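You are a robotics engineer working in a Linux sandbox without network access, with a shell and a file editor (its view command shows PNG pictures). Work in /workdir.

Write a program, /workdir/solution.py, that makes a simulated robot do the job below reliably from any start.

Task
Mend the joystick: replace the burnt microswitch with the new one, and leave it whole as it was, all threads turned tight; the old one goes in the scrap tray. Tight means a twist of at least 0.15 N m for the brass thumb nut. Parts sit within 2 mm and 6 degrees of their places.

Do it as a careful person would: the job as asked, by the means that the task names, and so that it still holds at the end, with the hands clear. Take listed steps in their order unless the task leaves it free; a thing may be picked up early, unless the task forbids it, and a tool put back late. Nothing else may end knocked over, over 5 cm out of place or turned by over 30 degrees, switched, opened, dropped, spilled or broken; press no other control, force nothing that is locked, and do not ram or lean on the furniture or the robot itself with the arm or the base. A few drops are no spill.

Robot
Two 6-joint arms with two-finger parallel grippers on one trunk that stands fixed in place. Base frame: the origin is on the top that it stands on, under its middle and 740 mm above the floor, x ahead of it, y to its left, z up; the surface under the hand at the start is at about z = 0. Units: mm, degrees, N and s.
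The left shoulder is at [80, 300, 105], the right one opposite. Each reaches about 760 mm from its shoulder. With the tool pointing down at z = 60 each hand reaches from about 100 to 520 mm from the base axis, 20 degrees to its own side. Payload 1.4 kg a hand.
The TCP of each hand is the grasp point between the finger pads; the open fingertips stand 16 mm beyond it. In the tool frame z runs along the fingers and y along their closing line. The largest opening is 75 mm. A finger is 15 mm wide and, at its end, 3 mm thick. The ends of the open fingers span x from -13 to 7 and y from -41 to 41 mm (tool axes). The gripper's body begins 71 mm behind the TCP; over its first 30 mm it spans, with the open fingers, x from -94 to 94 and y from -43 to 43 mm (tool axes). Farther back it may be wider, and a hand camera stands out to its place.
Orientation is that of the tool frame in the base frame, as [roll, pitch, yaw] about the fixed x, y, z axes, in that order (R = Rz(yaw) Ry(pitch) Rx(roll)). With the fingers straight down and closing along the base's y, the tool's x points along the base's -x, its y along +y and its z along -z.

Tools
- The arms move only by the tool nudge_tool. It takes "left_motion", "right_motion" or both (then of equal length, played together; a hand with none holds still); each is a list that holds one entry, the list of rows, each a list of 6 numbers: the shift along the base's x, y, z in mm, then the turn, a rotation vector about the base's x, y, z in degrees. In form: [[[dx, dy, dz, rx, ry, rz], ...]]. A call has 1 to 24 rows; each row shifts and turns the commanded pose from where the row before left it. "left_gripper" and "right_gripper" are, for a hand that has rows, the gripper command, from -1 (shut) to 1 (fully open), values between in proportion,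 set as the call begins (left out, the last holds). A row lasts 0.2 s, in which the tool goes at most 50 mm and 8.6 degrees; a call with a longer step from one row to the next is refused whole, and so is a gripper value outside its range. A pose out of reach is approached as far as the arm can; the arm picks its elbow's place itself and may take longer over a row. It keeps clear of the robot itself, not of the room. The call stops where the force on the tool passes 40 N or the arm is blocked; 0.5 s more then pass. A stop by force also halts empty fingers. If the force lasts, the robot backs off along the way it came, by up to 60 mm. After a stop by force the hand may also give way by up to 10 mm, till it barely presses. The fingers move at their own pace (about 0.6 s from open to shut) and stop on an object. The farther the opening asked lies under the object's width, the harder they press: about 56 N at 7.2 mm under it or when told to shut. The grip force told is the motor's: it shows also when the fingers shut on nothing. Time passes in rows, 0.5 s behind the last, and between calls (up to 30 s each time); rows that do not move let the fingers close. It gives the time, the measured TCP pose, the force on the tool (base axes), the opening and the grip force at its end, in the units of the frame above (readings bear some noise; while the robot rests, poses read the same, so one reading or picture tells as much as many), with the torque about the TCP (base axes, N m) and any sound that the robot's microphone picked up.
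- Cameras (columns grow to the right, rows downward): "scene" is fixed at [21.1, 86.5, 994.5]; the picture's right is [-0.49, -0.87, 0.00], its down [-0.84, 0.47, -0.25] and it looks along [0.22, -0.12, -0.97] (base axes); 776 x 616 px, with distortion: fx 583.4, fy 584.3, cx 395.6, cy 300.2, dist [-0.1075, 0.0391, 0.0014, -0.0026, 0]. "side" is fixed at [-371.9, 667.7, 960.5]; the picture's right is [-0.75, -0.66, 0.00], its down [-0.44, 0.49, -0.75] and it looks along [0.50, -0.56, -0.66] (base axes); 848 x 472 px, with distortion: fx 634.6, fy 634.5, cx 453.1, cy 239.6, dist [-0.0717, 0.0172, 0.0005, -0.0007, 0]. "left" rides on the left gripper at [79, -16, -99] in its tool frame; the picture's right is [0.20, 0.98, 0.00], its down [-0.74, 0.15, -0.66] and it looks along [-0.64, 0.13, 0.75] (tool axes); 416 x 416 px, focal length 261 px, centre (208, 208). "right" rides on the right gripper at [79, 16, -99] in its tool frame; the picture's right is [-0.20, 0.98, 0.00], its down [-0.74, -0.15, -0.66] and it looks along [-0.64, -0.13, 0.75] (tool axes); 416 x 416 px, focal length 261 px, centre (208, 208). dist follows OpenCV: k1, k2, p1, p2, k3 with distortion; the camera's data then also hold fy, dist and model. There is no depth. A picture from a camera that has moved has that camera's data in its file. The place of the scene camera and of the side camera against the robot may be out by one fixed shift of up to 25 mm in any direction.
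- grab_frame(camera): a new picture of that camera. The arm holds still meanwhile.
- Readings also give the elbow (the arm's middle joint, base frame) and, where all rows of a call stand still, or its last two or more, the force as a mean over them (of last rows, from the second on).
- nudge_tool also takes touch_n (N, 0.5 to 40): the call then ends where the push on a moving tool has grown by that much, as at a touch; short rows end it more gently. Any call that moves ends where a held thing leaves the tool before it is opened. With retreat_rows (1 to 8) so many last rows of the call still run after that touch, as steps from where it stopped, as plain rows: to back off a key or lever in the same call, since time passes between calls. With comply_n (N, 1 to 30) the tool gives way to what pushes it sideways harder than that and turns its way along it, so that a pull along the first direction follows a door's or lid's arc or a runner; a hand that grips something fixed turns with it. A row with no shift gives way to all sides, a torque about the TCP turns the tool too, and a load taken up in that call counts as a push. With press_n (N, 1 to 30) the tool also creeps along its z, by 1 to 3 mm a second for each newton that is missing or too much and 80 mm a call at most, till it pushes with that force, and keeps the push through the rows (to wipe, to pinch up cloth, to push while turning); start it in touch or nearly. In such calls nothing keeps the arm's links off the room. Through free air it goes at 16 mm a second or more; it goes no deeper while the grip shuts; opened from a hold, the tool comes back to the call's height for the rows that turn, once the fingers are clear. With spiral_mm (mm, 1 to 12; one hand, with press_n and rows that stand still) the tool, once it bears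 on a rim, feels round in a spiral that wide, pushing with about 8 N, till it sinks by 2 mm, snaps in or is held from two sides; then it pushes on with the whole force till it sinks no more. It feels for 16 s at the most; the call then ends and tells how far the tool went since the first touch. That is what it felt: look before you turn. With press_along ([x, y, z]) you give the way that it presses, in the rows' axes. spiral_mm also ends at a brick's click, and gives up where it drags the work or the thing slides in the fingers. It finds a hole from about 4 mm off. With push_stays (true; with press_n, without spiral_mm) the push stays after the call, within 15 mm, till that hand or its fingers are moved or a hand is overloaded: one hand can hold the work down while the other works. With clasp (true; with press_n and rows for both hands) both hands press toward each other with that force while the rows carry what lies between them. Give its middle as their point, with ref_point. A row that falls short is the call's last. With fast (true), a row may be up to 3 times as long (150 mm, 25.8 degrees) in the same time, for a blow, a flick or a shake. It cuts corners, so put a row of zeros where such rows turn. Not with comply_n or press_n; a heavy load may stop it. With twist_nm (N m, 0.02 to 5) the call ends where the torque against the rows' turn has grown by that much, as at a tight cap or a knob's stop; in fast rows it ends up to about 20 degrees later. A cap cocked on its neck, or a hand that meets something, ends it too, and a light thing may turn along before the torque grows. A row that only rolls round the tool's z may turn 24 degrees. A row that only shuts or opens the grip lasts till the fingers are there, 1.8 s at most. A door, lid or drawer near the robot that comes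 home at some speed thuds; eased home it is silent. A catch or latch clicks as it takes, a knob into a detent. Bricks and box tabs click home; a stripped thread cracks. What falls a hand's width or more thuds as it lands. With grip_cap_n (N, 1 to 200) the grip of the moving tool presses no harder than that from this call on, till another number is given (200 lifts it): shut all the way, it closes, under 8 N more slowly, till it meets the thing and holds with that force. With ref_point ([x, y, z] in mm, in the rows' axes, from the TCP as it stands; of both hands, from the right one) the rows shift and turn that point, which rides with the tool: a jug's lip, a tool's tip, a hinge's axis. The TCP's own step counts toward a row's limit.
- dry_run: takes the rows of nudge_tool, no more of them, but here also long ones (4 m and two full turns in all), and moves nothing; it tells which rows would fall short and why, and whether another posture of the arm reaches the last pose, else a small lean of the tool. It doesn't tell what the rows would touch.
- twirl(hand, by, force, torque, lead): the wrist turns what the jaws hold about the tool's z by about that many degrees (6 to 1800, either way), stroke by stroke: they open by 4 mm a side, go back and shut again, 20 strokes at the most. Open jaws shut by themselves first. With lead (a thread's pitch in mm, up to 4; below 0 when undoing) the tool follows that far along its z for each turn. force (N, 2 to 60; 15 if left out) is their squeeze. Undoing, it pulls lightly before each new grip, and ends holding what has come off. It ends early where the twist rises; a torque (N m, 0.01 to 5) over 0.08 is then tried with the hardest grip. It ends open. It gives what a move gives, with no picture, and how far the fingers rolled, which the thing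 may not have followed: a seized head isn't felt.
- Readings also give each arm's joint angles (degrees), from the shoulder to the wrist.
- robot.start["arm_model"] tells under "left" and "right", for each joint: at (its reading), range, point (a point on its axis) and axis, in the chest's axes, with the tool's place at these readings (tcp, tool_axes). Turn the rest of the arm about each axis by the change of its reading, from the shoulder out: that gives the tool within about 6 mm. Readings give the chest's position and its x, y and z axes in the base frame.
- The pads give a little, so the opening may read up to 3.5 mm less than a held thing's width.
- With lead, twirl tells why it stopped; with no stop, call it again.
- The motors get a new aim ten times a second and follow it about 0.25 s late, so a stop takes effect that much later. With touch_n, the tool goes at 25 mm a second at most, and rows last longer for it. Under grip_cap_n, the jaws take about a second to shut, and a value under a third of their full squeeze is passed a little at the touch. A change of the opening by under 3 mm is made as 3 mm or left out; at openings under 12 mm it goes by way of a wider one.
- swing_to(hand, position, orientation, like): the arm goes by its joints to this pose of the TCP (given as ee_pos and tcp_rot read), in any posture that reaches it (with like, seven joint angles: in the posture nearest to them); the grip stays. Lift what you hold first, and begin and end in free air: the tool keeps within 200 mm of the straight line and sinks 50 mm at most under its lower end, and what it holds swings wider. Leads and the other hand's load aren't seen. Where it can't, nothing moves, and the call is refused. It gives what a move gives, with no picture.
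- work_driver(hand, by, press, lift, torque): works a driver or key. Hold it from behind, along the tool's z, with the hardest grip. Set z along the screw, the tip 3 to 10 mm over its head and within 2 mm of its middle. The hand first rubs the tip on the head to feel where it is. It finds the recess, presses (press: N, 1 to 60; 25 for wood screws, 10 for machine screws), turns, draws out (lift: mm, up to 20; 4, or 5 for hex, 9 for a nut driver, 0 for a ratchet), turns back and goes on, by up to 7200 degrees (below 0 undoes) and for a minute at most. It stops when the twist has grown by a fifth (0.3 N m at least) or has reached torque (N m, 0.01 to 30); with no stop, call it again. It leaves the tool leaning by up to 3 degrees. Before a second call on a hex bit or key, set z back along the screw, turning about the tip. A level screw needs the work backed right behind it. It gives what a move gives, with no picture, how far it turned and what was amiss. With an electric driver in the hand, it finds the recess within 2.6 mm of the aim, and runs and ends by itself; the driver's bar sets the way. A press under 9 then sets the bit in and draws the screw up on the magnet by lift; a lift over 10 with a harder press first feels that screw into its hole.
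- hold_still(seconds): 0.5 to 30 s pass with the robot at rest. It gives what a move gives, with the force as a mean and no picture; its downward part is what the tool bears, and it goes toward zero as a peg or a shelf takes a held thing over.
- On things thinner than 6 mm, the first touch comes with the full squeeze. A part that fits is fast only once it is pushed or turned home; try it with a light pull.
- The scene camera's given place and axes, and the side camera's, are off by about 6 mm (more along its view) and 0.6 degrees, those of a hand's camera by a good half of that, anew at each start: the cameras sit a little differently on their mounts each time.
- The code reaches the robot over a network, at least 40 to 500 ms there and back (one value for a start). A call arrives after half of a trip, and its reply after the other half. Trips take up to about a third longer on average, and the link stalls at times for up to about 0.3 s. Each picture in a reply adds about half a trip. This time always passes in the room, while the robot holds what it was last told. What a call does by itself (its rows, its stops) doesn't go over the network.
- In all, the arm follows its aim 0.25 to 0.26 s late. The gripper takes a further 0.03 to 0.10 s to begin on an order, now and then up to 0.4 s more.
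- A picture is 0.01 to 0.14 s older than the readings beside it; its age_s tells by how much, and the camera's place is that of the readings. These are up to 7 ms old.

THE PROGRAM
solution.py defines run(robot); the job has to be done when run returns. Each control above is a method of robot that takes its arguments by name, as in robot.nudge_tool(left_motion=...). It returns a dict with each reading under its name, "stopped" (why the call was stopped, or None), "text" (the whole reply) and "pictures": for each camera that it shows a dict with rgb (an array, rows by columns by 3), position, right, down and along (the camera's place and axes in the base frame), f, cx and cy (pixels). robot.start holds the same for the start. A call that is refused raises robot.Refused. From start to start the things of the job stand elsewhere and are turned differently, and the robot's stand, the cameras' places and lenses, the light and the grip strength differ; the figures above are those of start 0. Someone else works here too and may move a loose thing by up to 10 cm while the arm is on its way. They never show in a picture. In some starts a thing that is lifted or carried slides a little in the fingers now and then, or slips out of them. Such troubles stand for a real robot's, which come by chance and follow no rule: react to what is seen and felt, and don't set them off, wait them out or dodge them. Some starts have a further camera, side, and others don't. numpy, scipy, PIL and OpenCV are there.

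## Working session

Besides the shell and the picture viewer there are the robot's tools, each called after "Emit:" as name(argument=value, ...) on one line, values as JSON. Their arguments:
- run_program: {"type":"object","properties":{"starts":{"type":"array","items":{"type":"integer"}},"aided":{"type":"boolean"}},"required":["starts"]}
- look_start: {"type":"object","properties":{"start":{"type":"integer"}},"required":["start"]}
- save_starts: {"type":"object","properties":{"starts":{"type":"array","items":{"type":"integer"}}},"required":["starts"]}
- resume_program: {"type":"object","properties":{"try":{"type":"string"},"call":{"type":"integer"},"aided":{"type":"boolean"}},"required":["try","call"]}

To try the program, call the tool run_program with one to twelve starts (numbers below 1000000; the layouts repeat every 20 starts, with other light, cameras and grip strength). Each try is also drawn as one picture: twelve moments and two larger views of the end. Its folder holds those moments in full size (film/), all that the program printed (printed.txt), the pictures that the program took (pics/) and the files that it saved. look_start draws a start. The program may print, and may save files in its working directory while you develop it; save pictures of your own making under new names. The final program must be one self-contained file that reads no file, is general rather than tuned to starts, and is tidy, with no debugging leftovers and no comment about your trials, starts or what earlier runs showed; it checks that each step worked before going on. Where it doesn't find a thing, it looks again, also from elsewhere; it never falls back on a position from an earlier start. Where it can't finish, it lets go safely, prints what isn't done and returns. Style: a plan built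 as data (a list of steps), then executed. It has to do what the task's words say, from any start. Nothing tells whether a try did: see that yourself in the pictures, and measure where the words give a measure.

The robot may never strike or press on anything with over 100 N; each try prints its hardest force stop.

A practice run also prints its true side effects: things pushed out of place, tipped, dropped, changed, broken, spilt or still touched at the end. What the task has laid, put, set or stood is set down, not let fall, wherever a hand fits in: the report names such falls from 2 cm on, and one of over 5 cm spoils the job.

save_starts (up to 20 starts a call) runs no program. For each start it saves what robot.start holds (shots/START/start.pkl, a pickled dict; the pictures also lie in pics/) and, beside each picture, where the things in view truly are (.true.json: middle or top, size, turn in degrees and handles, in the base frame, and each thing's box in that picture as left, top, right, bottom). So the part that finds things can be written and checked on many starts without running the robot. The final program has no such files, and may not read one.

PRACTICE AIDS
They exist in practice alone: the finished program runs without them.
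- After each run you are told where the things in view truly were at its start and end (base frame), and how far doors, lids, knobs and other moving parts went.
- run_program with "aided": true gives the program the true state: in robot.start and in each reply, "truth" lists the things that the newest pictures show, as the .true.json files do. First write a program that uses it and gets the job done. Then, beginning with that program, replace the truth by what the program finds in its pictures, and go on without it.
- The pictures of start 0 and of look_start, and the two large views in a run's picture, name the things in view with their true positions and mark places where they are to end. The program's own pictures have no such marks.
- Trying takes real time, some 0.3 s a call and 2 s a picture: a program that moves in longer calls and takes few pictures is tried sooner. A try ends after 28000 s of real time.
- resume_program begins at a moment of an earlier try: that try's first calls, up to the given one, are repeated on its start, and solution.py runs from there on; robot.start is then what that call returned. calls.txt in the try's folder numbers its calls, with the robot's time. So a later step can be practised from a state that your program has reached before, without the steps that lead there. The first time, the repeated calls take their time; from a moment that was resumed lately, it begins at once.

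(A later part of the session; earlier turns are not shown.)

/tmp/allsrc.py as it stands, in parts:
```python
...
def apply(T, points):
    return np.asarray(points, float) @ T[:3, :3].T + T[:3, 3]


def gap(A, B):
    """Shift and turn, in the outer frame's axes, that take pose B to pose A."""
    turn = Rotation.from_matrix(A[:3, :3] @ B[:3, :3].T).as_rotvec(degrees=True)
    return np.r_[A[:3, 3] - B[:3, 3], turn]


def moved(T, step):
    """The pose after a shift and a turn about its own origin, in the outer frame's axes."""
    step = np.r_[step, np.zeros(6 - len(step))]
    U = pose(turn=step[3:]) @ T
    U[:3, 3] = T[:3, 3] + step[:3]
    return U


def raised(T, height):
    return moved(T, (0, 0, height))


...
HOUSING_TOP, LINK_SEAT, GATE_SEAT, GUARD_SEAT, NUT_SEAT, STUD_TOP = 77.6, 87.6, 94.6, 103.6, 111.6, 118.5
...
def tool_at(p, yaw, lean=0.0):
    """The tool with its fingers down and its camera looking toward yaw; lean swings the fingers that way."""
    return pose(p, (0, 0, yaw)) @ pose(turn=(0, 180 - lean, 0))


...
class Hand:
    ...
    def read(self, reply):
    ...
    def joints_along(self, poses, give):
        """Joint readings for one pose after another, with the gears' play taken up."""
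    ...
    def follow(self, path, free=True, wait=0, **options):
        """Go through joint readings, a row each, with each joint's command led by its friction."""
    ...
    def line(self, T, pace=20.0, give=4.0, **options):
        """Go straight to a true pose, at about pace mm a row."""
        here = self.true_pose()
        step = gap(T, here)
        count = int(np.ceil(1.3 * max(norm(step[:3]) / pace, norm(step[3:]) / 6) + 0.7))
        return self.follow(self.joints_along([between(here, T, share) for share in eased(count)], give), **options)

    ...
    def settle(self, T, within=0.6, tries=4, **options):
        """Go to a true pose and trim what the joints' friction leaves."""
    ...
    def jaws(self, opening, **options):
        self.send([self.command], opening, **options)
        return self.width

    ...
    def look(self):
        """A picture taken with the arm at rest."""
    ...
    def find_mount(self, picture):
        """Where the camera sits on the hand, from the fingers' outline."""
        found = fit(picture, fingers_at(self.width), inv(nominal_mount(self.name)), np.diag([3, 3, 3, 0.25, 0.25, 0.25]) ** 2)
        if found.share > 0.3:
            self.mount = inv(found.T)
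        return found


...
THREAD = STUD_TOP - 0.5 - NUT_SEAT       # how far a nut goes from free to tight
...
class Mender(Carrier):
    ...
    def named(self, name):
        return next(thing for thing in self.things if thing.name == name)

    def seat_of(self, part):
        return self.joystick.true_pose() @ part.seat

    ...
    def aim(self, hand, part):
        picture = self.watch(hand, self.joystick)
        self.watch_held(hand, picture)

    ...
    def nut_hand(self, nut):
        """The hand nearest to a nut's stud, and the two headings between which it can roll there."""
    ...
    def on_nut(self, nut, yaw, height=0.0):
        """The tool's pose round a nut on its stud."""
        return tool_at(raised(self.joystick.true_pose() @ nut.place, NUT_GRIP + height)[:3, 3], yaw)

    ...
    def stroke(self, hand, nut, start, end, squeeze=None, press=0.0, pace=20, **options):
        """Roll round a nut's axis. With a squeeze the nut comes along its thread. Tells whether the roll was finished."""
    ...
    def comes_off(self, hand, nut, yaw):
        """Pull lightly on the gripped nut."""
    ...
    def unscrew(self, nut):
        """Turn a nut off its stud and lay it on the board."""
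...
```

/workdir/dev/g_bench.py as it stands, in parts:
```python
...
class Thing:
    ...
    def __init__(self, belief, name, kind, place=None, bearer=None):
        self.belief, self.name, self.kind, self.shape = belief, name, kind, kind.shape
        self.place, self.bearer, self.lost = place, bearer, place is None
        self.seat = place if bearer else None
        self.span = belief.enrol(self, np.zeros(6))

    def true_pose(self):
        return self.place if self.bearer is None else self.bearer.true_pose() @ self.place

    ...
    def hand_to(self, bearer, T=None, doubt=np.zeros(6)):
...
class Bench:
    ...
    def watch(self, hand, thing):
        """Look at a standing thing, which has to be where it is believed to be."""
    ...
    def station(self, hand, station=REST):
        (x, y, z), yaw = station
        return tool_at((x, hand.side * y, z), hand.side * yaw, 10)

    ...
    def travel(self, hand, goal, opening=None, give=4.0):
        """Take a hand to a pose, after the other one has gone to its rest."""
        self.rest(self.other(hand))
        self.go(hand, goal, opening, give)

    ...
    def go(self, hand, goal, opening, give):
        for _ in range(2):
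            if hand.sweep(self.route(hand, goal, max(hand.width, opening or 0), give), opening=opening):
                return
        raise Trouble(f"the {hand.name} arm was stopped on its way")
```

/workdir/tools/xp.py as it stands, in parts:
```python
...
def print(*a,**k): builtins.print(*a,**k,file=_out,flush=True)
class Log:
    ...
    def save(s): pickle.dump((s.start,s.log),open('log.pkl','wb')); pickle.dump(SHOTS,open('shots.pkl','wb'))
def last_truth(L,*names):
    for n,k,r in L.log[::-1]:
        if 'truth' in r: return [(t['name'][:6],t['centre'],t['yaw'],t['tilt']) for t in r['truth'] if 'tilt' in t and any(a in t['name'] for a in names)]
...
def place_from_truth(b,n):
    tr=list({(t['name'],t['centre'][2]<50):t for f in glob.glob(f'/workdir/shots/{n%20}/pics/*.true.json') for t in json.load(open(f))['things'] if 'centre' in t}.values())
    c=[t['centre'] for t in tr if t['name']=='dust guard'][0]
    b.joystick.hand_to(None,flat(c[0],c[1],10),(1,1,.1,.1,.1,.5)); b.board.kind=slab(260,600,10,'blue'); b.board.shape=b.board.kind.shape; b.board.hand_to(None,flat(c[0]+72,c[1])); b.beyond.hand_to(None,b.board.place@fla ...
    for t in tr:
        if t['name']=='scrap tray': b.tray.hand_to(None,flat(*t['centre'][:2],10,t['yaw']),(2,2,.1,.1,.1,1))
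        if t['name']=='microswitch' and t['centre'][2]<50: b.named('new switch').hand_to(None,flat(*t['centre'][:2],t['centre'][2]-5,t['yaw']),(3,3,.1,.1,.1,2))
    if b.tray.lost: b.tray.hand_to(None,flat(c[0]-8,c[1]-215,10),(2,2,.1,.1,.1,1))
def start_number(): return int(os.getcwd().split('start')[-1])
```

```bash
cd /workdir; for n in 8 16 19; do echo "--- $n"; tail -n 22 runs/012_start$n/dev.txt | grep -v "^ *File\|^ *~\|^ *\^" | cut -c1-190; done
```

```text
--- 8
== set_down right nut #65 (array([346., -60.,  10.]), 0)
    go #66 right [346. -60.  45.] 90 miss [-3.12  1.86  1.51  0.19  0.21  0.47] t 155.6
    fit #67 watch_held right nut 0.66 4 [-0.03  0.93  0.08 -0.04 -0.    0.  ]
    fit #67 watch_held right nut 0.72 4 [-0.05  1.29 -0.12 -1.25 -0.01  0.  ]
    lower #68 miss [ 0.46 -2.17  1.34 -0.1   0.06 -0.3 ] F [-0.8  2.1  3.2] w 23.2 13.3 t 157.5
    sink #69 miss [ 0.12 -2.04  7.32 -0.11  0.06 -0.33] F [0.2 0.4 6.6] w 23.2 13.3 t 159.1
    release #70 miss [-0.01  0.01 -0.21 -0.    0.01  0.11] F [-0.5 -0.9  0.5] w 23.2 13.2 t 159.9
    jaws #71 40 40.1 0.2 [1.1 0.6 0.9]
    release #72 miss [ 0.23 -0.17 -2.03 -0.18  0.24  0.13] F [ 0.8  0.8 -1.4] w 40.1 0.0 t 163.2
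    fit #73 sight right nut 0.82 12 [-0.02  1.59  2.53  0.11 -0.1  -0.02]
KEPT off call 73
Traceback (most recent call last):
<run_path>.Trouble: no hand reaches the right nut

--- 16
     #92 miss [ 0.29  0.72  1.72 -0.02 -0.08  0.05] F [ 1.8 -1.   0.4] w 23.1 22.0 t 217.3
      truth [('brass ', [249.0, 37.0, 142.0], 51.0, 1), ('brass ', [248.0, -55.0, 128.0], -90.0, 0), ('arcade', [248.0, -10.0, 70.0], -90.0, 0)]
     #94 miss [-0.15  0.97 -0.76  0.18  0.18  0.18] F [ 1.  -0.4  0.1] w 23.1 22.3 t 219.5
      truth [('brass ', [249.0, 37.0, 136.0], 52.0, 1), ('brass ', [248.0, -55.0, 128.0], -90.0, 0), ('arcade', [248.0, -10.0, 70.0], -90.0, 0)]
     #96 miss [-0.23  1.09  0.5   0.29  0.26  0.11] F [ 1.3 -0.8  0. ] w 23.1 22.8 t 221.3
      truth [('brass ', [248.0, 37.0, 136.0], 51.0, 1), ('brass ', [248.0, -55.0, 128.0], -90.0, 0), ('arcade', [248.0, -10.0, 70.0], -90.0, 0)]
    stroke #98 61 -179 (3,) {'press': 2} miss [ 0.71  1.03 -0.9  -0.24 -0.16  0.56] F [ 0.5 -1.7  0.6] M 0.02 w 23.1 22.9 h 12.13 t 225.5
      truth [('brass ', [243.0, 36.0, 138.0], 172.0, 1), ('brass ', [248.0, -55.0, 128.0], -90.0, 0), ('arcade', [248.0, -10.0, 70.0], -90.0, 0)]
    stroke #100 -179 61 () {} miss [-1.9  -0.34  1.14 -0.16  0.01  0.17] F [ 1.2 -0.4  1.1] M -0.02 w 40.2 0.0 h 12.13 t 229.9
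    fit #101 sight joystick 0.77 110 [-2.02 -0.42 -0.2   0.04 -0.06 -0.34]
Traceback (most recent call last):
<run_path>.Trouble: the fingers have no hold on the left nut

--- 19
    try: job(L)
    b.travel(hand, tool(12), give=8)
    self.go(hand, goal, opening, give)
    if hand.sweep(self.route(hand, goal, max(hand.width, opening or 0), give), opening=opening):
    return self.follow(np.array([np.interp(reached, lengths, column) for column in way.T]).T, **options)
    if not self.send(commands[k:k + 24], **options):
    raise Trouble(f"the {part.name} slipped out of the fingers")
<run_path>.Trouble: the right nut slipped out of the fingers
```

```bash
cd /workdir && sed -n '/KEPT off/,$p' runs/012_start0/dev.txt | grep -v "fit #\|trim" | sed -e "s/'brass '/n/g; s/'arcade'/J/; s/\.0\b//g; s/{'pace': 8}//; s/(n, \[248, -55, 128\], -90, 0), //" | cut -c1-170
```

```text
KEPT off call 72
left -174.57692349532846 61.42307650467155
== pick left nut #72 left (array([-0. , -0. , 17.2]), -90)
    go #73 left [347. -10.  52.] -90 miss [ 0.35 -0.53  1.62 -0.13 -0.16  0.01] t 173.5
    pick #77 miss [ 1.03  0.62  1.96 -0.14 -0.35  0.1 ] F [0.5 0.2 0.3] w 40.1 0.1 t 178.5
    jaws #82 20.5 23 16.8 [-1.   1.2  0. ]
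    pick #83 miss [ 0.69 -0.65 -0.45 -0.09 -0.08 -0.06] F [ 1.  -2.2 -1.2] w 23 16.7 t 185.2
    go #86 left [248.  35. 164.] 61 miss [ 1.39 -1.61 -0.23 -0.2  -0.42 -0.35] t 193.2
[-0.72  0.01 18.01] [(n, [251, 35, 152], 150, 0), (J, [248, -10, 70], -90, 0)]
     #88 miss [-0.25  0.91  1.45  0.02  0.04  0.21] F [ 1.6 -1.1 -0.2] w 23 17.2 t 195.4
[(n, [248, 36, 145], 150, 0), (J, [248, -10, 70], -90, 0)]
     #90 miss [-0.16  0.37  0.96  0.11  0.07  0.02] F [-0.3  0.1  0.1] w 23 16.3 t 197.3
      truth [(n, [248, 36, 141], 150, 0), (J, [248, -10, 70], -90, 0)]
     #92 miss [-0.86  0.96 -0.35  0.22  0.25  0.05] F [ 1.8 -1.1  0.7] w 23 16.5 t 198.9
      truth [(n, [247, 37, 138], 150, 0), (J, [248, -10, 70], -90, 0)]
     #94 miss [-0.25  1.06 -0.22  0.19 -0.17  0.17] F [ 1.4 -1.2  0.5] w 23 16.6 t 200.5
      truth [(n, [248, 37, 136], 150, 0), (J, [248, -10, 70], -90, 0)]
    stroke #96 61 -175 (3,) {'press': 2} miss [ 0.87  0.62 -1.65 -0.2   0.14  0.35] F [-0.4 -0.6  0.1] M 0.02 w 23 17.2 h 12.15 t 204.1
      truth [(n, [247, 36, 137], -85, 0), (J, [248, -10, 70], -90, 0)]
    stroke #98 -175 61 () {} miss [-0.67 -0.34 -0.01  0.11 -0.39 -0.18] F [0.5 0.1 0.1] M -0.01 w 40.1 0 h 12.15 t 207.9
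    stroke #100 61 -175 (3,) {'press': 2} miss [ 0.67  0.22  0.67 -0.26  0.16  0.5 ] F [-0.1 -1.5  1.6] M 0.05 w 22.8 10.8 h 11.49 t 212
      truth [(n, [248, 35, 133], 40, 0), (J, [248, -10, 70], -90, 0)]
    comes_off #102 miss [-0.56 -0.03 -3.62  0.01  0.23  0.19] F [0.4 1.5 0.6] w 22.8 10.5 t 213.6
    comes_off #103 miss [-0.55 -0.17  0.51 -0.03  0.22  0.1 ] F [ 0.7 -0.3  0.8] w 22.8 10.4 t 214.5
off? False
    stroke #104 -175 61 () {} miss [-1.2  -0.99  0.64 -0.17  0.23 -0.11] F [ 1.1 -0.8  1.6] M 0 w 39.8 0 h 11.49 t 218.1
    stroke #105 61 -175 (3,) {'press': 0} miss [ 1.57  0.42  0.73 -0.24  0.06  0.6 ] F [ 1.1 -2.9  1.5] M 0.01 w 23 12.1 h 10.84 t 221.6
      truth [(n, [248, 35, 133], 165, 0), (J, [248, -10, 70], -90, 0)]
    stroke #107 -175 61 () {} miss [-1.7  -0.45 -1.08  0.21 -0.15 -0.12] F [ 0.9 -1.1  1.1] M -0.03 w 40.1 0 h 10.84 t 225.4
    stroke #108 61 -175 (3,) {'press': 0} miss [ 2.38  0.34 -0.41 -0.04  0.48  0.3 ] F [-0.3 -0.8  1.4] M 0.03 w 23.3 16.1 h 10.18 t 228.9
      truth [(n, [248, 35, 132], -71, 0), (J, [248, -10, 70], -90, 0)]
    stroke #110 -175 61 () {} miss [-0.34 -0.64  1.07 -0.1  -0.04 -0.42] F [ 0.   0.1 -0.4] M 0 w 40.3 0.1 h 10.18 t 232.7
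    stroke #112 61 -175 (3,) {'press': 0} miss [ 1.71  0.42  0.85 -0.22 -0.14  0.51] F [-0.7 -1.3  1.8] M 0.06 w 22.8 9.5 h 9.53 t 236.6
      truth [(n, [248, 35, 131], 56, 0), (J, [248, -10, 70], -90, 0)]
    stroke #114 -175 61 () {} miss [-1.22 -0.76 -1.06 -0.06 -0.03 -0.29] F [ 1.1 -1.5  1.1] M 0.01 w 39.8 0.1 h 9.53 t 240.4
    stroke #115 61 -175 (3,) {'press': 0} miss [ 2.54  0.53 -0.47 -0.    0.06  0.9 ] F [ 0.9 -0.3  0.1] M 0.03 w 23 16.2 h 8.88 t 243.9
      truth [(n, [248, 35, 131], -177, 0), (J, [248, -10, 70], -90, 0)]
    stroke #117 -175 61 () {} miss [-2.25  0.25 -0.04  0.16  0.24 -0.3 ] F [-0.7  1.6  0.3] M -0.04 w 40.1 0.1 h 8.88 t 247.7
    stroke #118 61 -175 (3,) {'press': 0} miss [1.92 0.45 0.26 0.05 0.09 0.7 ] F [ 0.3 -1.6  1.6] M 0.04 w 23 11.5 h 8.22 t 251.3
      truth [(n, [248, 35, 130], -52, 0), (J, [248, -10, 70], -90, 0)]
    stroke #120 -175 61 () {} miss [-0.24 -1.17 -0.66 -0.02  0.04  0.11] F [ 1.1 -0.8  0.5] M -0.03 w 40.1 0.1 h 8.22 t 255.1
    stroke #122 61 -175 (3,) {'press': 0} miss [ 1.84  0.82 -0.08 -0.03  0.    0.21] F [ 1.2 -1.9  1.6] M 0.04 w 23 16.1 h 7.57 t 259
      truth [(n, [248, 35, 129], 71, 0), (J, [248, -10, 70], -90, 0)]
    stroke #124 -175 61 () {} miss [-2.21  0.39  0.17 -0.08 -0.27 -0.38] F [ 1.  -2.4  1.1] M -0.02 w 40.1 0.1 h 7.57 t 262.8
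KEPT run down call 124
    stroke #125 61 31 (3,)  miss [-0.69 -0.67  0.05 -0.06  0.11  0.35] F [-0.7  1.  -0.2] M -0.01 w 22.8 9.9 h 7.48 t 265.1
      truth [(n, [248, 35, 129], 43, 0), (J, [248, -10, 70], -90, 0)]
    stroke #127 31 1 (3,)  miss [-0.11  0.39  0.05  0.15  0.44  0.39] F [-0.9  1.   0.2] M 0.04 w 22.8 9.8 h 7.40 t 267.6
      truth [(n, [248, 35, 129], 13, 0), (J, [248, -10, 70], -90, 0)]
    stroke #129 1 -29 (3,)  miss [-0.    0.29 -0.21  0.1   0.51  0.58] F [-0.5  0.9 -0.2] M 0.03 w 22.8 10.7 h 7.32 t 270
      truth [(n, [248, 35, 129], -16, 0), (J, [248, -10, 70], -90, 0)]
    stroke #131 -29 -59 (3,)  miss [0.52 0.33 0.07 0.23 0.5  0.46] F [-0.6  0.2  0.5] M 0.05 w 22.8 10 h 7.24 t 272.4
      truth [(n, [248, 35, 129], -46, 0), (J, [248, -10, 70], -90, 0)]
    stroke #133 -59 -89 (3,)  miss [0.39 0.12 0.91 0.23 0.53 0.56] F [ 1.3 -1.2  1.3] M 0.03 w 22.8 10.3 h 7.16 t 274.8
      truth [(n, [248, 35, 129], -76, 0), (J, [248, -10, 70], -90, 0)]
    stroke #135 -89 -119 (3,)  miss [ 0.68 -0.14  0.38  0.04  0.58  0.59] F [ 0.7  0.7 -0.1] M 0.05 w 22.8 10.4 h 7.08 t 277.2
      truth [(n, [248, 35, 129], -106, 0), (J, [248, -10, 70], -90, 0)]
    stroke #137 -119 -149 (3,)  miss [ 0.64 -0.33  0.65  0.05  0.36  0.51] F [1.1 0.1 1.6] M 0.05 w 22.8 10.3 h 6.99 t 279.8
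      truth [(n, [248, 35, 129], -136, 0), (J, [248, -10, 70], -90, 0)]
    stroke #139 -149 61 () {} miss [-0.54 -1.82  0.27 -0.02  0.11 -0.38] F [ 2.4 -1.5  1.5] M -0.03 w 39.8 0.1 h 6.99 t 283.4
    stroke #141 61 31 (3,)  miss [-1.61 -0.74 -1.17  0.09  0.24  0.35] F [-1.7  2.7 -0.3] M 0.03 w 23.3 16 h 6.91 t 286
      truth [(n, [248, 35, 129], -165, 0), (J, [248, -10, 70], -90, 0)]
    stroke #143 31 1 (3,)  miss [-0.79  0.65 -1.1  -0.35  0.29  0.84] F [-0.6  0.7 -0.4] M 0.08 w 23.3 16.5 h 6.83 t 288.4
      truth [(n, [248, 35, 129], 166, 0), (J, [248, -10, 70], -90, 0)]
    stroke #145 1 -29 (3,)  miss [-0.48  1.01 -1.18  0.01  0.55  0.6 ] F [-0.8  1.4 -0.2] M 0.03 w 23.3 16 h 6.75 t 290.8
      truth [(n, [248, 35, 129], 136, 0), (J, [248, -10, 70], -90, 0)]
    stroke #147 -29 -59 (3,)  miss [-0.68  1.64 -0.56  0.26  0.45  0.48] F [ 2.1 -0.9 -0.8] M 0.02 w 23.3 16.8 h 6.67 t 293.3
      truth [(n, [248, 35, 129], 107, 0), (J, [248, -10, 70], -90, 0)]
    stroke #149 -59 -89 (3,)  miss [ 0.19  1.32 -0.34  0.13  0.51  0.68] F [ 2.5 -2.4  1. ] M 0 w 23.3 16 h 6.58 t 295.8
      truth [(n, [248, 35, 128], 77, 0), (J, [248, -10, 70], -90, 0)]
    stroke #151 -89 -119 (3,)  miss [ 0.84  0.77 -0.26  0.2   0.3   0.6 ] F [ 1.5 -1.8  2.1] M 0.03 w 23.3 16.2 h 6.50 t 298.2
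      truth [(n, [248, 35, 128], 48, 0), (J, [248, -10, 70], -90, 0)]
    stroke #153 -119 -149 (3,)  miss [ 1.54  0.34 -0.25 -0.04  0.12  0.62] F [ 1.6 -0.3 -0.1] M 0.03 w 23.3 16.6 h 6.42 t 300.6
      truth [(n, [248, 35, 128], 19, 0), (J, [248, -10, 70], -90, 0)]
    stroke #155 -149 61 () {} miss [-0.44  0.1   0.12  0.04 -0.03  0.02] F [ 0.3 -0.3  0.6] M 0.02 w 40.3 0.1 h 6.42 t 304.2
    stroke #157 61 31 (3,)  miss [-1.01 -0.74  0.1  -0.08  0.1   0.1 ] F [ 0.8 -0.4  0.5] M 0.05 w 22.8 10.1 h 6.34 t 306.9
      truth [(n, [248, 35, 128], -10, 0), (J, [248, -10, 70], -90, 0)]
    stroke #159 31 1 (3,)  miss [ 0.04  0.32 -0.13 -0.15  0.12  0.21] F [-0.8  0.5  0.4] M 0.02 w 23 10.3 h 6.26 t 309.3
      truth [(n, [248, 35, 128], -40, 0), (J, [248, -10, 70], -90, 0)]
    stroke #161 1 -29 (3,)  miss [-0.18  0.42  0.21 -0.31 -0.08  0.48] F [-0.4  0.9  0.9] M 0 w 23 9.8 h 6.17 t 311.7
      truth [(n, [248, 35, 128], -69, 0), (J, [248, -10, 70], -90, 0)]
    stroke #163 -29 -59 (3,)  miss [-0.47  1.36  0.7  -0.11  0.28  0.57] F [ 2.3 -2.2  1.6] M 0.07 w 22.8 10.2 h 6.09 t 314.3
      truth [(n, [248, 35, 128], -84, 0), (J, [248, -10, 70], -90, 0)]
    stroke #165 -59 -89 (3,)  miss [0.05 2.25 0.48 0.13 0.22 1.08] F [ 1.2 -1.2  1.6] M 0.1 w 22.8 14.6 h 6.01 t 316.7
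      truth [(n, [248, 35, 128], -90, 0), (J, [248, -10, 70], -90, 0)]
    stroke #167 -89 -119 (3,)  miss [ 1.15  2.    0.97  0.37 -0.02  0.9 ] F [ 1.6 -1.   1.9] M 0.08 w 22.8 14.6 h 5.93 t 319.1
      truth [(n, [248, 35, 128], -91, 0), (J, [248, -10, 70], -90, 0)]
    stroke #169 -119 -149 (3,)  miss [ 1.54  0.66  0.95  0.26 -0.16  0.71] F [0.2 0.2 1.9] M 0.08 w 22.8 14.5 h 5.85 t 321.6
      truth [(n, [248, 35, 128], -91, 0), (J, [248, -10, 70], -90, 0)]
    stroke #171 -149 61 () {} miss [-1.2  -0.54  0.79 -0.16  0.29 -0.27] F [ 1.9 -1.6  1.7] M -0.03 w 39.6 0.1 h 5.85 t 325.2
    jaws #173 40 39.6 0.1 [ 0.6 -0.2  0.5]
     #174 miss [-1.25  1.26 -2.3   0.16  0.13  0.08] F [-1.1  0.9 -1.7] w 39.6 0.1 t 327.7
      truth [(n, [248, 35, 128], -91, 0), (J, [248, -10, 70], -90, 0)]
```

```bash
cd /workdir && f(){ sed -n '/KEPT run down/,$p' runs/012_start$1/dev.txt | grep -v "fit #\|trim" | sed -e "s/'brass '/n/g; s/'arcade'/J/; s/\.0\b//g; s/'pace': 8,//; s/(n, \[[0-9, -]*\], -90, 0), //; s/right_.*//" | cut -c1-$2; }; for n in 1 5 9 13; do echo "--- $n"; f $n 190 | grep -v "() {}" | head -12; done
```

```text
--- 1
KEPT run down call 123
    stroke #125 179 -65 (7,) { 'twist_nm': 0.2} miss [-0.52  1.02  0.21  0.27 -0.14  1.47] F [1.3 0.7 2.6] M 0.13 w 22.6 46.9 h 6.72 t 272.1
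      truth [(n, [198, -105, 128], 164, 0), (J, [198, -60, 70], -90, 0)]
   #129 nudge_tool {'fast': False, 'twist_nm': 0.2, '
    stroke #129 179 -65 (7,) { 'twist_nm': 0.2} miss [   1.31    0.67   -0.02   -0.23   -0.2  -118.33] F [0.8 0.5 0.6] M -0.05 w 22.8 53.3 h 5.72 t 278.4
      truth [(n, [198, -105, 128], 162, 0), (J, [198, -60, 70], -90, 0)]
   #133 nudge_tool {'fast': False, 'twist_nm': 0.2, '
    stroke #133 179 -65 (7,) { 'twist_nm': 0.2} miss [   0.49   -0.01    1.27    0.46   -0.42 -124.83] F [ 0.2 -0.9  0.6] M 0 w 22.3 46.7 h 5.69 t 282.4
      truth [(n, [198, -105, 128], 158, 0), (J, [198, -60, 70], -90, 0)]
   #137 nudge_tool {'fast': False, 'twist_nm': 0.2, '
    stroke #137 179 -65 (7,) { 'twist_nm': 0.2} miss [   0.3    -0.21    2.17    0.24   -0.29 -117.69] F [0.6 1.7 1. ] M -0.05 w 22.6 46.9 h 4.69 t 286.1
      truth [(n, [198, -105, 128], 157, 0), (J, [198, -60, 70], -90, 0)]
--- 5
KEPT run down call 128
    stroke #130 83 -157 (7,) { 'twist_nm': 0.2} miss [ 1.12  0.89 -0.77  0.46 -0.4   0.54] F [ 0.  -0.2  0.3] M 0.03 w 22.8 45.4 h 6.81 t 287
      truth [(n, [248, 135, 129], 66, 0), (J, [248, 90, 70], -90, 0)]
    stroke #135 83 -157 (7,) { 'twist_nm': 0.2} miss [ 1.85  1.05  1.21  0.4  -0.85  1.04] F [-0.5 -0.6  1.8] M 0.1 w 22.4 34 h 6.15 t 301.8
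      truth [(n, [248, 135, 128], -169, 0), (J, [248, 90, 70], -90, 0)]
   #139 nudge_tool {'fast': False, 'twist_nm': 0.2, 'left_gripper': -0.5466666666666666} stopped in row 7 (left hand): the torque grew by the amount asked; the commanded pose is now the meas
    stroke #139 83 -157 (7,) { 'twist_nm': 0.2} miss [  -0.06   -1.22   -0.71   -0.32    0.5  -142.83] F [-0.4 -0.5 -0.4] M -0.03 w 22.8 45.8 h 6.09 t 309.3
      truth [(n, [248, 135, 128], 170, 0), (J, [248, 90, 70], -90, 0)]
   #143 nudge_tool {'fast': False, 'twist_nm': 0.2, 'left_gripper': -0.5466666666666666} stopped in row 4 (left hand): the torque grew by the amount asked; the commanded pose is now the meas
    stroke #143 83 -157 (7,) { 'twist_nm': 0.2} miss [   0.29    0.62    0.01   -0.04    0.36 -123.25] F [ 0.2 -0.6  0.1] M -0.05 w 22.8 40.2 h 6.08 t 313.1
      truth [(n, [248, 135, 128], 170, 0), (J, [248, 90, 70], -90, 0)]
    jaws #147 40 39.8 0 [ 0.3  0.  -0.1]
--- 9
KEPT run down call 122
    stroke #124 65 -175 (7,) { 'twist_nm': 0.2} miss [ 1.17  0.39  0.96  0.2  -0.3   0.67] F [-0.5 -0.8  0.7] M 0.04 w 22.4 49 h 6.81 t 262.5
      truth [(n, [248, 35, 129], 157, 0), (J, [248, -10, 70], -90, 0)]
    stroke #129 65 -175 (7,) { 'twist_nm': 0.2} miss [ 1.29  0.6   0.05  0.4  -0.38  0.48] F [-0.5 -0.6  0.9] M 0.1 w 22.4 49.4 h 6.15 t 276.6
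      truth [(n, [248, 35, 128], -83, 0), (J, [248, -10, 70], -90, 0)]
   #133 nudge_tool {'fast': False, 'twist_nm': 0.2, 'left_gripper': -0.5466666666666666} stopped in row 6 (left hand): the torque grew by the amount asked; the commanded pose is now the meas
    stroke #133 65 -175 (7,) { 'twist_nm': 0.2} miss [   0.15   -0.71    0.93    0.3    -0.08 -139.79] F [ 0.4 -0.7  0.2] M 0.01 w 22.4 49.1 h 6.09 t 283.5
      truth [(n, [248, 35, 128], -101, 0), (J, [248, -10, 70], -90, 0)]
   #137 nudge_tool {'fast': False, 'twist_nm': 0.2, 'left_gripper': -0.5466666666666666} stopped in row 4 (left hand): the torque grew by the amount asked; the commanded pose is now the meas
    stroke #137 65 -175 (7,) { 'twist_nm': 0.2} miss [  -0.78   -1.64   -0.98    0.     -0.16 -123.96] F [0.4 0.2 0.3] M -0.08 w 22.8 49.4 h 6.08 t 286.5
      truth [(n, [248, 35, 128], -103, 0), (J, [248, -10, 70], -90, 0)]
    jaws #141 40 39.9 0 [ 0.8 -1.2  0.7]
--- 13
KEPT run down call 120
   #122 nudge_tool {'fast': False, 'twist_nm': 0.2, '
    stroke #122 158 -86 (7,) { 'twist_nm': 0.2} miss [-0.7   0.35  0.09 -0.16 -0.6  14.96] F [ 0.3 -0.1  1. ] M -0.06 w 22.4 57.8 h 6.75 t 278.2
      truth [(n, [248, -155, 128], 157, 0), (J, [248, -110, 70], -90, 0)]
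   #126 nudge_tool {'fast': False, 'twist_nm': 0.2, '
    stroke #126 158 -86 (7,) { 'twist_nm': 0.2} miss [   0.55   -0.02    1.39   -0.22   -0.26 -119.62] F [ 0.3 -1.   1.3] M -0.27 w 22.4 57.1 h 5.74 t 284.4
      truth [(n, [248, -155, 128], 156, 0), (J, [248, -110, 70], -90, 0)]
   #130 nudge_tool {'fast': False, 'twist_nm': 0.2, '
    stroke #130 158 -86 (7,) { 'twist_nm': 0.2} miss [   0.53   -0.55    2.02    0.29   -0.44 -118.95] F [-0.3  0.6  0.5] M -0.13 w 22.6 57.6 h 4.73 t 288.7
      truth [(n, [248, -155, 128], 154, 0), (J, [248, -110, 70], -90, 0)]
   #134 nudge_tool {'fast': False, 'twist_nm': 0.2, '
    stroke #134 158 -86 (7,) { 'twist_nm': 0.2} miss [  -0.7     0.34    0.8     0.15    0.22 -117.13] F [1.2 0.8 2. ] M -0.1 w 22.6 57.7 h 3.73 t 292.6
```

```bash
cd /workdir && f(){ sed -n '/KEPT run down/,$p' runs/012_start$1/dev.txt | grep "twirl\|truth" | sed -e "s/'brass '/n/g; s/'arcade'/J/; s/\.0\b//g; s/'hand': '[a-z]*',//; s/(n, \[[0-9, -]*\], -90, 0), //" | grep -v "|" | cut -c1-$2; }; for n in 2 6 3; do echo "--- $n"; f $n 330; done
```

```text
--- 2
   #125 twirl { 'by': 720, 'force': 15, 'torque': 0.18, 'lead': 1} the twist at the wrist rose to the torque asked for ['fingers rolled: 464', 'strokes: 5', 'stopped: the twist at the wrist rose to the torque asked for'] 293.8
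      truth [(n, [248, 135, 128], -68, 0), (J, [248, 90, 70], -90, 0)]
   #127 twirl { 'by': 120, 'force': 15, 'torque': 0.18, 'lead': 1} None ['fingers rolled: 120', 'strokes: 3'] 312.5
      truth [(n, [248, 135, 128], -68, 0), (J, [248, 90, 70], -90, 0)]
   #129 twirl { 'by': 120, 'force': 15, 'torque': 0.28, 'lead': 1} None ['fingers rolled: 120', 'strokes: 2'] 343.6
      truth [(n, [248, 135, 128], -70, 0), (J, [248, 90, 70], -90, 0)]
      truth [(n, [248, 135, 128], -70, 0), (J, [248, 90, 70], -90, 0)]
--- 6
   #128 twirl { 'by': 720, 'force': 15, 'torque': 0.18, 'lead': 1} the twist at the wrist rose to the torque asked for ['fingers rolled: 428', 'strokes: 5', 'stopped: the twist at the wrist rose to the torque asked for'] 343.2
      truth [(n, [248, 135, 128], 171, 0), (J, [248, 90, 70], -90, 0)]
   #130 twirl { 'by': 120, 'force': 15, 'torque': 0.18, 'lead': 1} the twist at the wrist rose to the torque asked for ['fingers rolled: 25', 'strokes: 2', 'stopped: the twist at the wrist rose to the torque asked for'] 361.6
      truth [(n, [248, 135, 128], 171, 0), (J, [248, 90, 70], -90, 0)]
   #132 twirl { 'by': 120, 'force': 15, 'torque': 0.28, 'lead': 1} the grip shut on nothing ['fingers rolled: 8', 'strokes: 1', 'stopped: the grip shut on nothing'] 380
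      truth [(n, [248, 135, 128], 171, 0), (J, [248, 90, 70], -90, 0)]
      truth [(n, [248, 135, 128], 171, 0), (J, [248, 90, 70], -90, 0)]
--- 3
   #126 twirl { 'by': 720, 'force': 15, 'torque': 0.3, 'lead': 1} the twist at the wrist rose to the torque asked for ['fingers rolled: 618', 'strokes: 7', 'stopped: the twist at the wrist rose to the torque asked for'] 346.8
      truth [(n, [198, 35, 128], -130, 0), (J, [198, -10, 70], -90, 0)]
   #128 twirl { 'by': 120, 'force': 15, 'torque': 0.3, 'lead': 1} the twist at the wrist rose to the torque asked for ['fingers rolled: 94', 'strokes: 4', 'stopped: the twist at the wrist rose to the torque asked for'] 378.2
      truth [(n, [198, 36, 128], -133, 0), (J, [198, -9, 70], -90, 0)]
   #130 twirl { 'by': 120, 'force': 15, 'torque': 0.4, 'lead': 1} the jaws are shut, and hold nothing ['fingers rolled: 0', 'strokes: 0', 'stopped: the jaws are shut, and hold nothing'] 382.8
      truth [(n, [198, 36, 128], -133, 0), (J, [198, -9, 70], -90, 0)]
      truth [(n, [198, 36, 128], -133, 0), (J, [198, -9, 70], -90, 0)]
```

```bash
cd /workdir && sed -n '/== unscrew/,/KEPT off/p' runs/012_start8/dev.txt | sed -e "s/\.0\b//g" | cut -c1-150; for n in 0 1 2 3 5 6 9 12 13 16 19; do echo "$n: $(grep -c 'stroke' <(sed -n '/== unscrew/,/KEPT off/p' runs/012_start$n/dev.txt)) $(sed -n '/== unscrew/,/KEPT off/p' runs/012_start$n/dev.txt | grep 'comes_off\|sink' | awk '{printf "%s ", $0}' | sed -E 's/ +/ /g; s/#[0-9]+ miss \[ ?[-0-9.]+ [-0-9.]+ ([-0-9.]+)[^]]*\] F \[ ?[-0-9.]+ [-0-9.]+ ([-0-9.]+) ?\] w [0-9.]+ ([0-9.]+) t [0-9.]+/z\1 F\2 g\3/g; s/comes_off/c/g')"; done
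```

```text
== unscrew right nut #32
    go #34 right [ 248. -105.  157.] -74 miss [-1.17  0.41  0.06 -0.25  0.17  0.31] t 71.7
    fit #35 sight joystick 0.82 132 [ -0.07 -23.32  -4.93  -3.3    5.43   1.83]
    trim #36 miss [ 0.36  1.2   1.73  0.18 -0.49  0.33] F [ 0.5  1.  -0.8] w 40.1 0 t 73.2
    trim #37 miss [ 0.34  1.05  1.27  0.19 -0.06 -0.2 ] F [-0.5 -0.6  0.1] w 40.1 0 t 74.1
    straddle #38 miss [ 0.11 -0.39 -0.52  0.02  0.38 -0.15] F [0.  0.4 1.5] w 40.1 0.1 t 75.7
    fit #39 sight joystick 0.87 105 [-1.54  0.86 -0.44 -0.13  0.29  0.06]
    trim #40 miss [-1.    0.26  0.41  0.07 -0.11  0.01] F [0.6 0.8 1.2] w 40.1 0.1 t 76.8
    trim #41 miss [-0.7   0.5   0.29  0.04 -0.09  0.2 ] F [-1.3 -0.9 -1. ] w 40.1 0.2 t 77.6
    stroke #42 -74 166 (7,) {} miss [ 4.92 -0.15  1.43  0.06 -0.51 -0.37] F [1.5 2.  3.2] M -0.04 w 23.2 30.7 h 0.67 t 81.3
    stroke #43 166 -74 () {} miss [-0.47  0.84 -0.55  0.44  0.32  0.38] F [ 0.1 -0.3  1.6] M 0.03 w 40.3 0.1 h 0.67 t 85
    fit #44 sight joystick 0.86 104 [-1.61  1.3   0.17  0.05 -0.12  0.6 ]
    stroke #45 -74 166 (3,) {} miss [ 5.11 -0.81  0.78 -0.35 -1.37 -0.6 ] F [0.9 1.5 0.9] M 0 w 23.4 15.1 h 1.33 t 89
    stroke #46 166 -74 () {} miss [-2.05 -1.81 -0.18 -0.89 -0.01  0.49] F [-0.7  0.1 -0.4] M 0.01 w 40.5 0.2 h 1.33 t 92.6
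    stroke #47 -74 166 (3,) {} miss [ 3.82  0.12  0.31 -0.05 -0.88 -1.17] F [1.5 0.5 1.3] M -0.03 w 23.4 14 h 1.99 t 96.3
    stroke #48 166 -74 () {} miss [ 0.52  2.98 -0.34  0.6  -0.4   0.28] F [0.6 1.2 0.9] M 0.01 w 40.3 0.1 h 1.99 t 99.9
    stroke #49 -74 166 (3,) {} miss [ 7.42 -1.97  0.45 -0.17 -1.42 -1.  ] F [ 1.5 -0.7  1.4] M -0.06 w 23.4 10.2 h 2.66 t 103.6
    stroke #50 166 -74 () {} miss [-0.6   2.54 -0.36  0.   -0.05  0.05] F [ 1.3 -0.4  0.6] M 0.03 w 40.3 0 h 2.66 t 107.2
    fit #51 sight joystick 0.82 101 [-0.54  0.29  0.26 -0.03 -0.58  0.27]
    stroke #52 -74 166 (3,) {} miss [ 6.39 -1.11  0.42 -0.03 -1.63 -0.58] F [2.2 2.  0.6] M -0.06 w 23.2 14.2 h 3.32 t 111.1
    stroke #53 166 -74 () {} miss [ 0.2   1.48  0.37  0.02 -0.08  0.57] F [ 1.4 -0.2 -0.6] M 0 w 40.3 0 h 3.32 t 114.8
    stroke #54 -74 166 (3,) {} miss [ 6.6  -2.06  0.76 -0.09 -1.02 -0.76] F [0.8 2.1 0.2] M -0.04 w 23.4 10.2 h 3.99 t 118.4
    stroke #55 166 -74 () {} miss [-0.95 -0.18 -0.01  0.    0.02  0.27] F [ 0.2  0.2 -0.2] M 0.02 w 40.3 0 h 3.99 t 122
    stroke #56 -74 166 (3,) {} miss [ 4.53 -0.59  0.56 -0.12 -1.19 -0.57] F [ 1.9  1.9 -0.4] M -0.04 w 23.4 9.4 h 4.65 t 125.7
    stroke #57 166 -74 () {} miss [-2.31  0.94 -0.67  0.22  0.09  0.08] F [0.  0.2 1.2] M 0.03 w 40.3 0 h 4.65 t 129.3
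    fit #58 sight joystick 0.80 107 [-0.8   0.32 -0.6  -0.1   0.63 -0.08]
    stroke #59 -74 166 (3,) {} miss [ 6.8  -1.31  0.54 -0.64 -0.96 -0.8 ] F [ 1.8 -0.8 -0.5] M -0.06 w 23.4 13.9 h 5.32 t 133.2
    stroke #60 166 -74 () {} miss [-1.11  0.14 -1.15 -0.2   0.    0.42] F [1.3 0.4 0.8] M 0.04 w 40.3 0 h 5.32 t 136.9
    stroke #61 -74 166 (3,) {} miss [ 5.44 -0.5  -0.04 -0.16 -1.07 -0.7 ] F [2.5 0.3 0.5] M 0.02 w 23.4 10.7 h 5.98 t 140.5
    stroke #62 166 -74 () {} miss [-0.88  3.24  1.23  0.05 -0.02  0.23] F [1.7 0.7 1.6] M 0.05 w 40.3 0 h 5.98 t 144.1
    stroke #63 -74 166 (3,) {} miss [ 7.86 -2.24  2.3  -0.02 -1.74 -0.72] F [2.3 1.1 1.3] M -0.03 w 23.4 14.6 h 6.65 t 147.8
    comes_off #64 miss [ 6.44 -1.37  0.02 -0.15 -1.33 -0.  ] F [ 1.1 -1.  -1.7] w 23.2 14.3 t 149.6
    comes_off #65 miss [ 0.35 -1.53 -0.97 -0.13  0.43  0.04] F [-1.  -1.  -1.1] w 23.2 13.2 t 151.2
== park right nut #65
== pick right nut #65 right (array([-0. , -0. , 17.2]), -90)
== set_down right nut #65 (array([346., -60.,  10.]), 0)
    go #66 right [346. -60.  45.] 90 miss [-3.12  1.86  1.51  0.19  0.21  0.47] t 155.6
    fit #67 watch_held right nut 0.66 4 [-0.03  0.93  0.08 -0.04 -0.    0.  ]
    fit #67 watch_held right nut 0.72 4 [-0.05  1.29 -0.12 -1.25 -0.01  0.  ]
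    lower #68 miss [ 0.46 -2.17  1.34 -0.1   0.06 -0.3 ] F [-0.8  2.1  3.2] w 23.2 13.3 t 157.5
    sink #69 miss [ 0.12 -2.04  7.32 -0.11  0.06 -0.33] F [0.2 0.4 6.6] w 23.2 13.3 t 159.1
    release #70 miss [-0.01  0.01 -0.21 -0.    0.01  0.11] F [-0.5 -0.9  0.5] w 23.2 13.2 t 159.9
    jaws #71 40 40.1 0.2 [1.1 0.6 0.9]
    release #72 miss [ 0.23 -0.17 -2.03 -0.18  0.24  0.13] F [ 0.8  0.8 -1.4] w 40.1 0 t 163.2
    fit #73 sight right nut 0.82 12 [-0.02  1.59  2.53  0.11 -0.1  -0.02]
KEPT off call 73
0: 19  c z1.41 F-1. g15.7 c z0.66 F-0.7 g15.7 sink z3.27 F-0.3 g15.4 
1: 19  c z0.46 F-1.1 g17.3 c z-1.14 F-0.7 g17.1 sink z1.54 F2.6 g17.4 
2: 19  c z-1.31 F-1. g15.3 c z-0.2 F0. g15.0 sink z2.15 F4.5 g14.7 
3: 19  c z2.02 F-0.8 g14.8 c z2.27 F-0.1 g15.0 sink z1.69 F2.5 g14.3 
5: 21  c z-2.27 F-0.2 g16.3 c z0.03 F2.8 g16.2 c z-0.84 F-0.1 g16.8 c z-1.13 F-1.4 g16.8 sink z4.21 F2.2 g16.6 
6: 21  c z-2.17 F-1.1 g15.1 c z0.85 F1.8 g14.7 c z-0.81 F-1.2 g15.0 c z-0.03 F-1.4 g14.8 sink z3.25 F4.9 g14.3 
9: 19  c z1.35 F-0.7 g18.2 c z2.07 F-0.7 g18.6 sink z2.42 F4.1 g18.5 
12: 17  c z-0.61 F-1.3 g18.9 c z-1.45 F-0.9 g19.3 sink z2.03 F2.7 g19.5 
13: 19  c z-0.97 F-0.3 g22.5 c z-1.98 F-1.1 g22.8 sink z1.48 F2.3 g22.2 sink z4.26 F5.1 g22.7 
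16: 19  c z1.59 F-0.9 g25.1 c z0.22 F-1.2 g24.7 sink z5.76 F0.3 g25.1 
19: 19  c z-1.55 F-1. g16.4 c z-1.98 F-1.5 g16.7 sink z3.05 F4. g16.6 
```

```bash
cd /workdir && sed -n '/KEPT off/,/Traceback/p' runs/012_start19/dev.txt | sed -e "s/\.0\b//g" | cut -c1-250; grep -l "left the tool" runs/012*/dev.txt
```

```text
KEPT off call 72
right -77.929380720034 166.070619279966
== pick right nut #72 right (array([-0. , -0. , 17.2]), -90)
    go #73 right [347. -63.  52.] -270 miss [-0.82  0.03 -4.01 -0.29  0.3  -0.11] t 185.1
    fit #74 sight right nut 0.89 13 [-0.02  0.48  0.8  -0.05 -0.17 -0.02]
    trim #75 miss [-0.06 -0.64  1.39 -0.14 -0.01 -0.08] F [-0.6  0.  -0.5] w 40 0 t 187
    trim #76 miss [-0.31 -0.97 -1.14 -0.18  0.1   0.21] F [-1.1 -0.6 -0.1] w 40 0 t 188.3
    pick #77 miss [ 0.45 -0.25  1.56 -0.08 -0.    0.15] F [ 0.2 -0.6  0.4] w 40 0.1 t 190.4
    fit #78 sight right nut 0.78 12 [-0.25  0.23  0.01 -0.05 -0.05 -0.  ]
    trim #79 miss [ 0.47 -0.82 -0.69 -0.04 -0.04 -0.15] F [ 0.2  0.5 -0.1] w 40 0.1 t 192.1
    trim #80 miss [-1.15 -1.34 -0.35 -0.28  0.35  0.09] F [-0.2 -1.2 -0.3] w 40 0 t 193.2
    trim #81 miss [ 0.33 -0.23 -0.25 -0.05 -0.02  0.05] F [ 0.3  0.1 -0.6] w 40 0 t 194.3
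    jaws #82 20.5 23.2 17 [ 0.1 -0.4  0.2]
    pick #83 miss [ 0.48  0.54 -2.05  0.1  -0.13 -0.02] F [0.1 0.5 0. ] w 23.2 16.3 t 198.3
    fit #84 watch_held right nut 0.76 5 [-0.03  0.82  0.08 -0.   -0.   -0.  ]
    fit #84 watch_held right nut 0.77 5 [-0.03  0.89  0.16 -0.16 -0.   -0.  ]
   #85 nudge_tool {} stopped in row 4 (right hand): the held thing left the tool; the commanded pose is now the measured one ['stopped in row 4 (right hand): the held thing left the tool; the commanded pose is now the measured one'] 200.6
Traceback (most recent call last):
runs/012_start19/dev.txt
```

```bash
cd /workdir && python3 - <<'EOF'
import re
p='dev/g_bench.py'; s=open(p).read()
s=s.replace("self.seat = place if bearer else None","self.seat = place.copy() if bearer else None"); open(p,'w').write(s)
EOF
cat > solution.py <<'EOF'
exec(open('/workdir/tools/xp.py').read())
def run(robot):
    L=Log(robot)
    try: job(L)
    except Exception: print(traceback.format_exc())
    finally: L.save()
def tr(L,h):
    h.look(); print('      truth',last_truth(L,'brass','arcade'))
def job(L):
    n=start_number(); b=CUR['b']=Mender(L)
    for h in b.hands:
        h.find_mount(h.look()); b.go(h,b.station(h),None,35)
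    place_from_truth(b,n)
    nut=b.named('left nut' if b.joystick.place[1,3]>-30 else 'right nut')
    b.park=lambda p:None
    b.unscrew(nut); hand,low,high=b.nut_hand(nut)
    off=np.array({0:(0,0,0),1:(0,1.5,0),2:(2.5,0,0),5:(0,-3.5,0),8:(-2,0,0),13:(0,3,0)}[n])
    def tool(height):
        T = tool_at((0, 0, 0), high)
        return moved(T, raised(b.seat_of(nut), THREAD + height)[:3, 3] - apply(T, nut.place[:3, 3])+off)
    for k in range(3):
        hand.line(tool(10),4,give=8); b.aim(hand, nut); print(nut.place[:3,3],last_truth(L,'brass','arcade'))
        hand.line(tool(1.5),2.5); tr(L,hand)
        hand.line(tool(-4),2,free=False); tr(L,hand)
        grip=nut.place.copy()
        nut.hand_to(b.joystick, moved(raised(b.seat_of(nut), THREAD),off))
        b.stroke(hand, nut, high, low, 3, press=3); tr(L,hand)
        if not b.comes_off(hand,nut,low): break
        print('NOT ENGAGED'); tr(L,hand)
        nut.hand_to(hand); nut.place=grip; off=off*.5
        b.travel(hand,tool(12),give=8)
    nut.place[:2,3]=nut.seat[:2,3]
    for count in range(10):
        b.stroke(hand, nut, low, high)
        if count%3==0: b.watch(hand,b.joystick)
        b.stroke(hand, nut, high, low, 3)
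        nut.place[2,3]=max(nut.place[2,3],NUT_SEAT)
        if count>6: tr(L,hand)
    mid=(low+high)/2+40
    b.stroke(hand,nut,low,mid); b.watch(hand,b.joystick); hand.settle(b.on_nut(nut,mid),1,2); tr(L,hand)
    hand.jaws(0)
    for k,a in enumerate(np.arange(4,81,4)):
        hand.follow(hand.joints_along([b.on_nut(nut,mid-a+2),b.on_nut(nut,mid-a)],4),free=False)
        print('tight',a,'lag %.2f'%gap(hand.true_pose(),b.on_nut(nut,mid-a))[5],'M',hand.reply[hand.name+'_ft_torque'][2],hand.squeeze,hand.reply.get('heard'),end=' ')
        hand.look(); print([(t[2],t[1][:2]) for t in last_truth(L,'brass','arcade') if t[0]=='arcade' or (t[1][1]>b.joystick.place[1,3])==(nut.name[0]=='l')])
    here=mid-a
    for a in np.arange(4,41,4):
        hand.follow(hand.joints_along([b.on_nut(nut,here+a-2),b.on_nut(nut,here+a)],4),free=False)
        print('loose',a,'lag %.2f'%gap(hand.true_pose(),b.on_nut(nut,here+a))[5],'M',hand.reply[hand.name+'_ft_torque'][2],hand.squeeze,hand.reply.get('heard'),end=' ')
        hand.look(); print([(t[2],t[1][:2]) for t in last_truth(L,'brass','arcade') if t[0]=='arcade' or (t[1][1]>b.joystick.place[1,3])==(nut.name[0]=='l')])
    hand.jaws(40); hand.line(raised(hand.true_pose(),20),give=12)
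EOF
```

```text
(no output)
```

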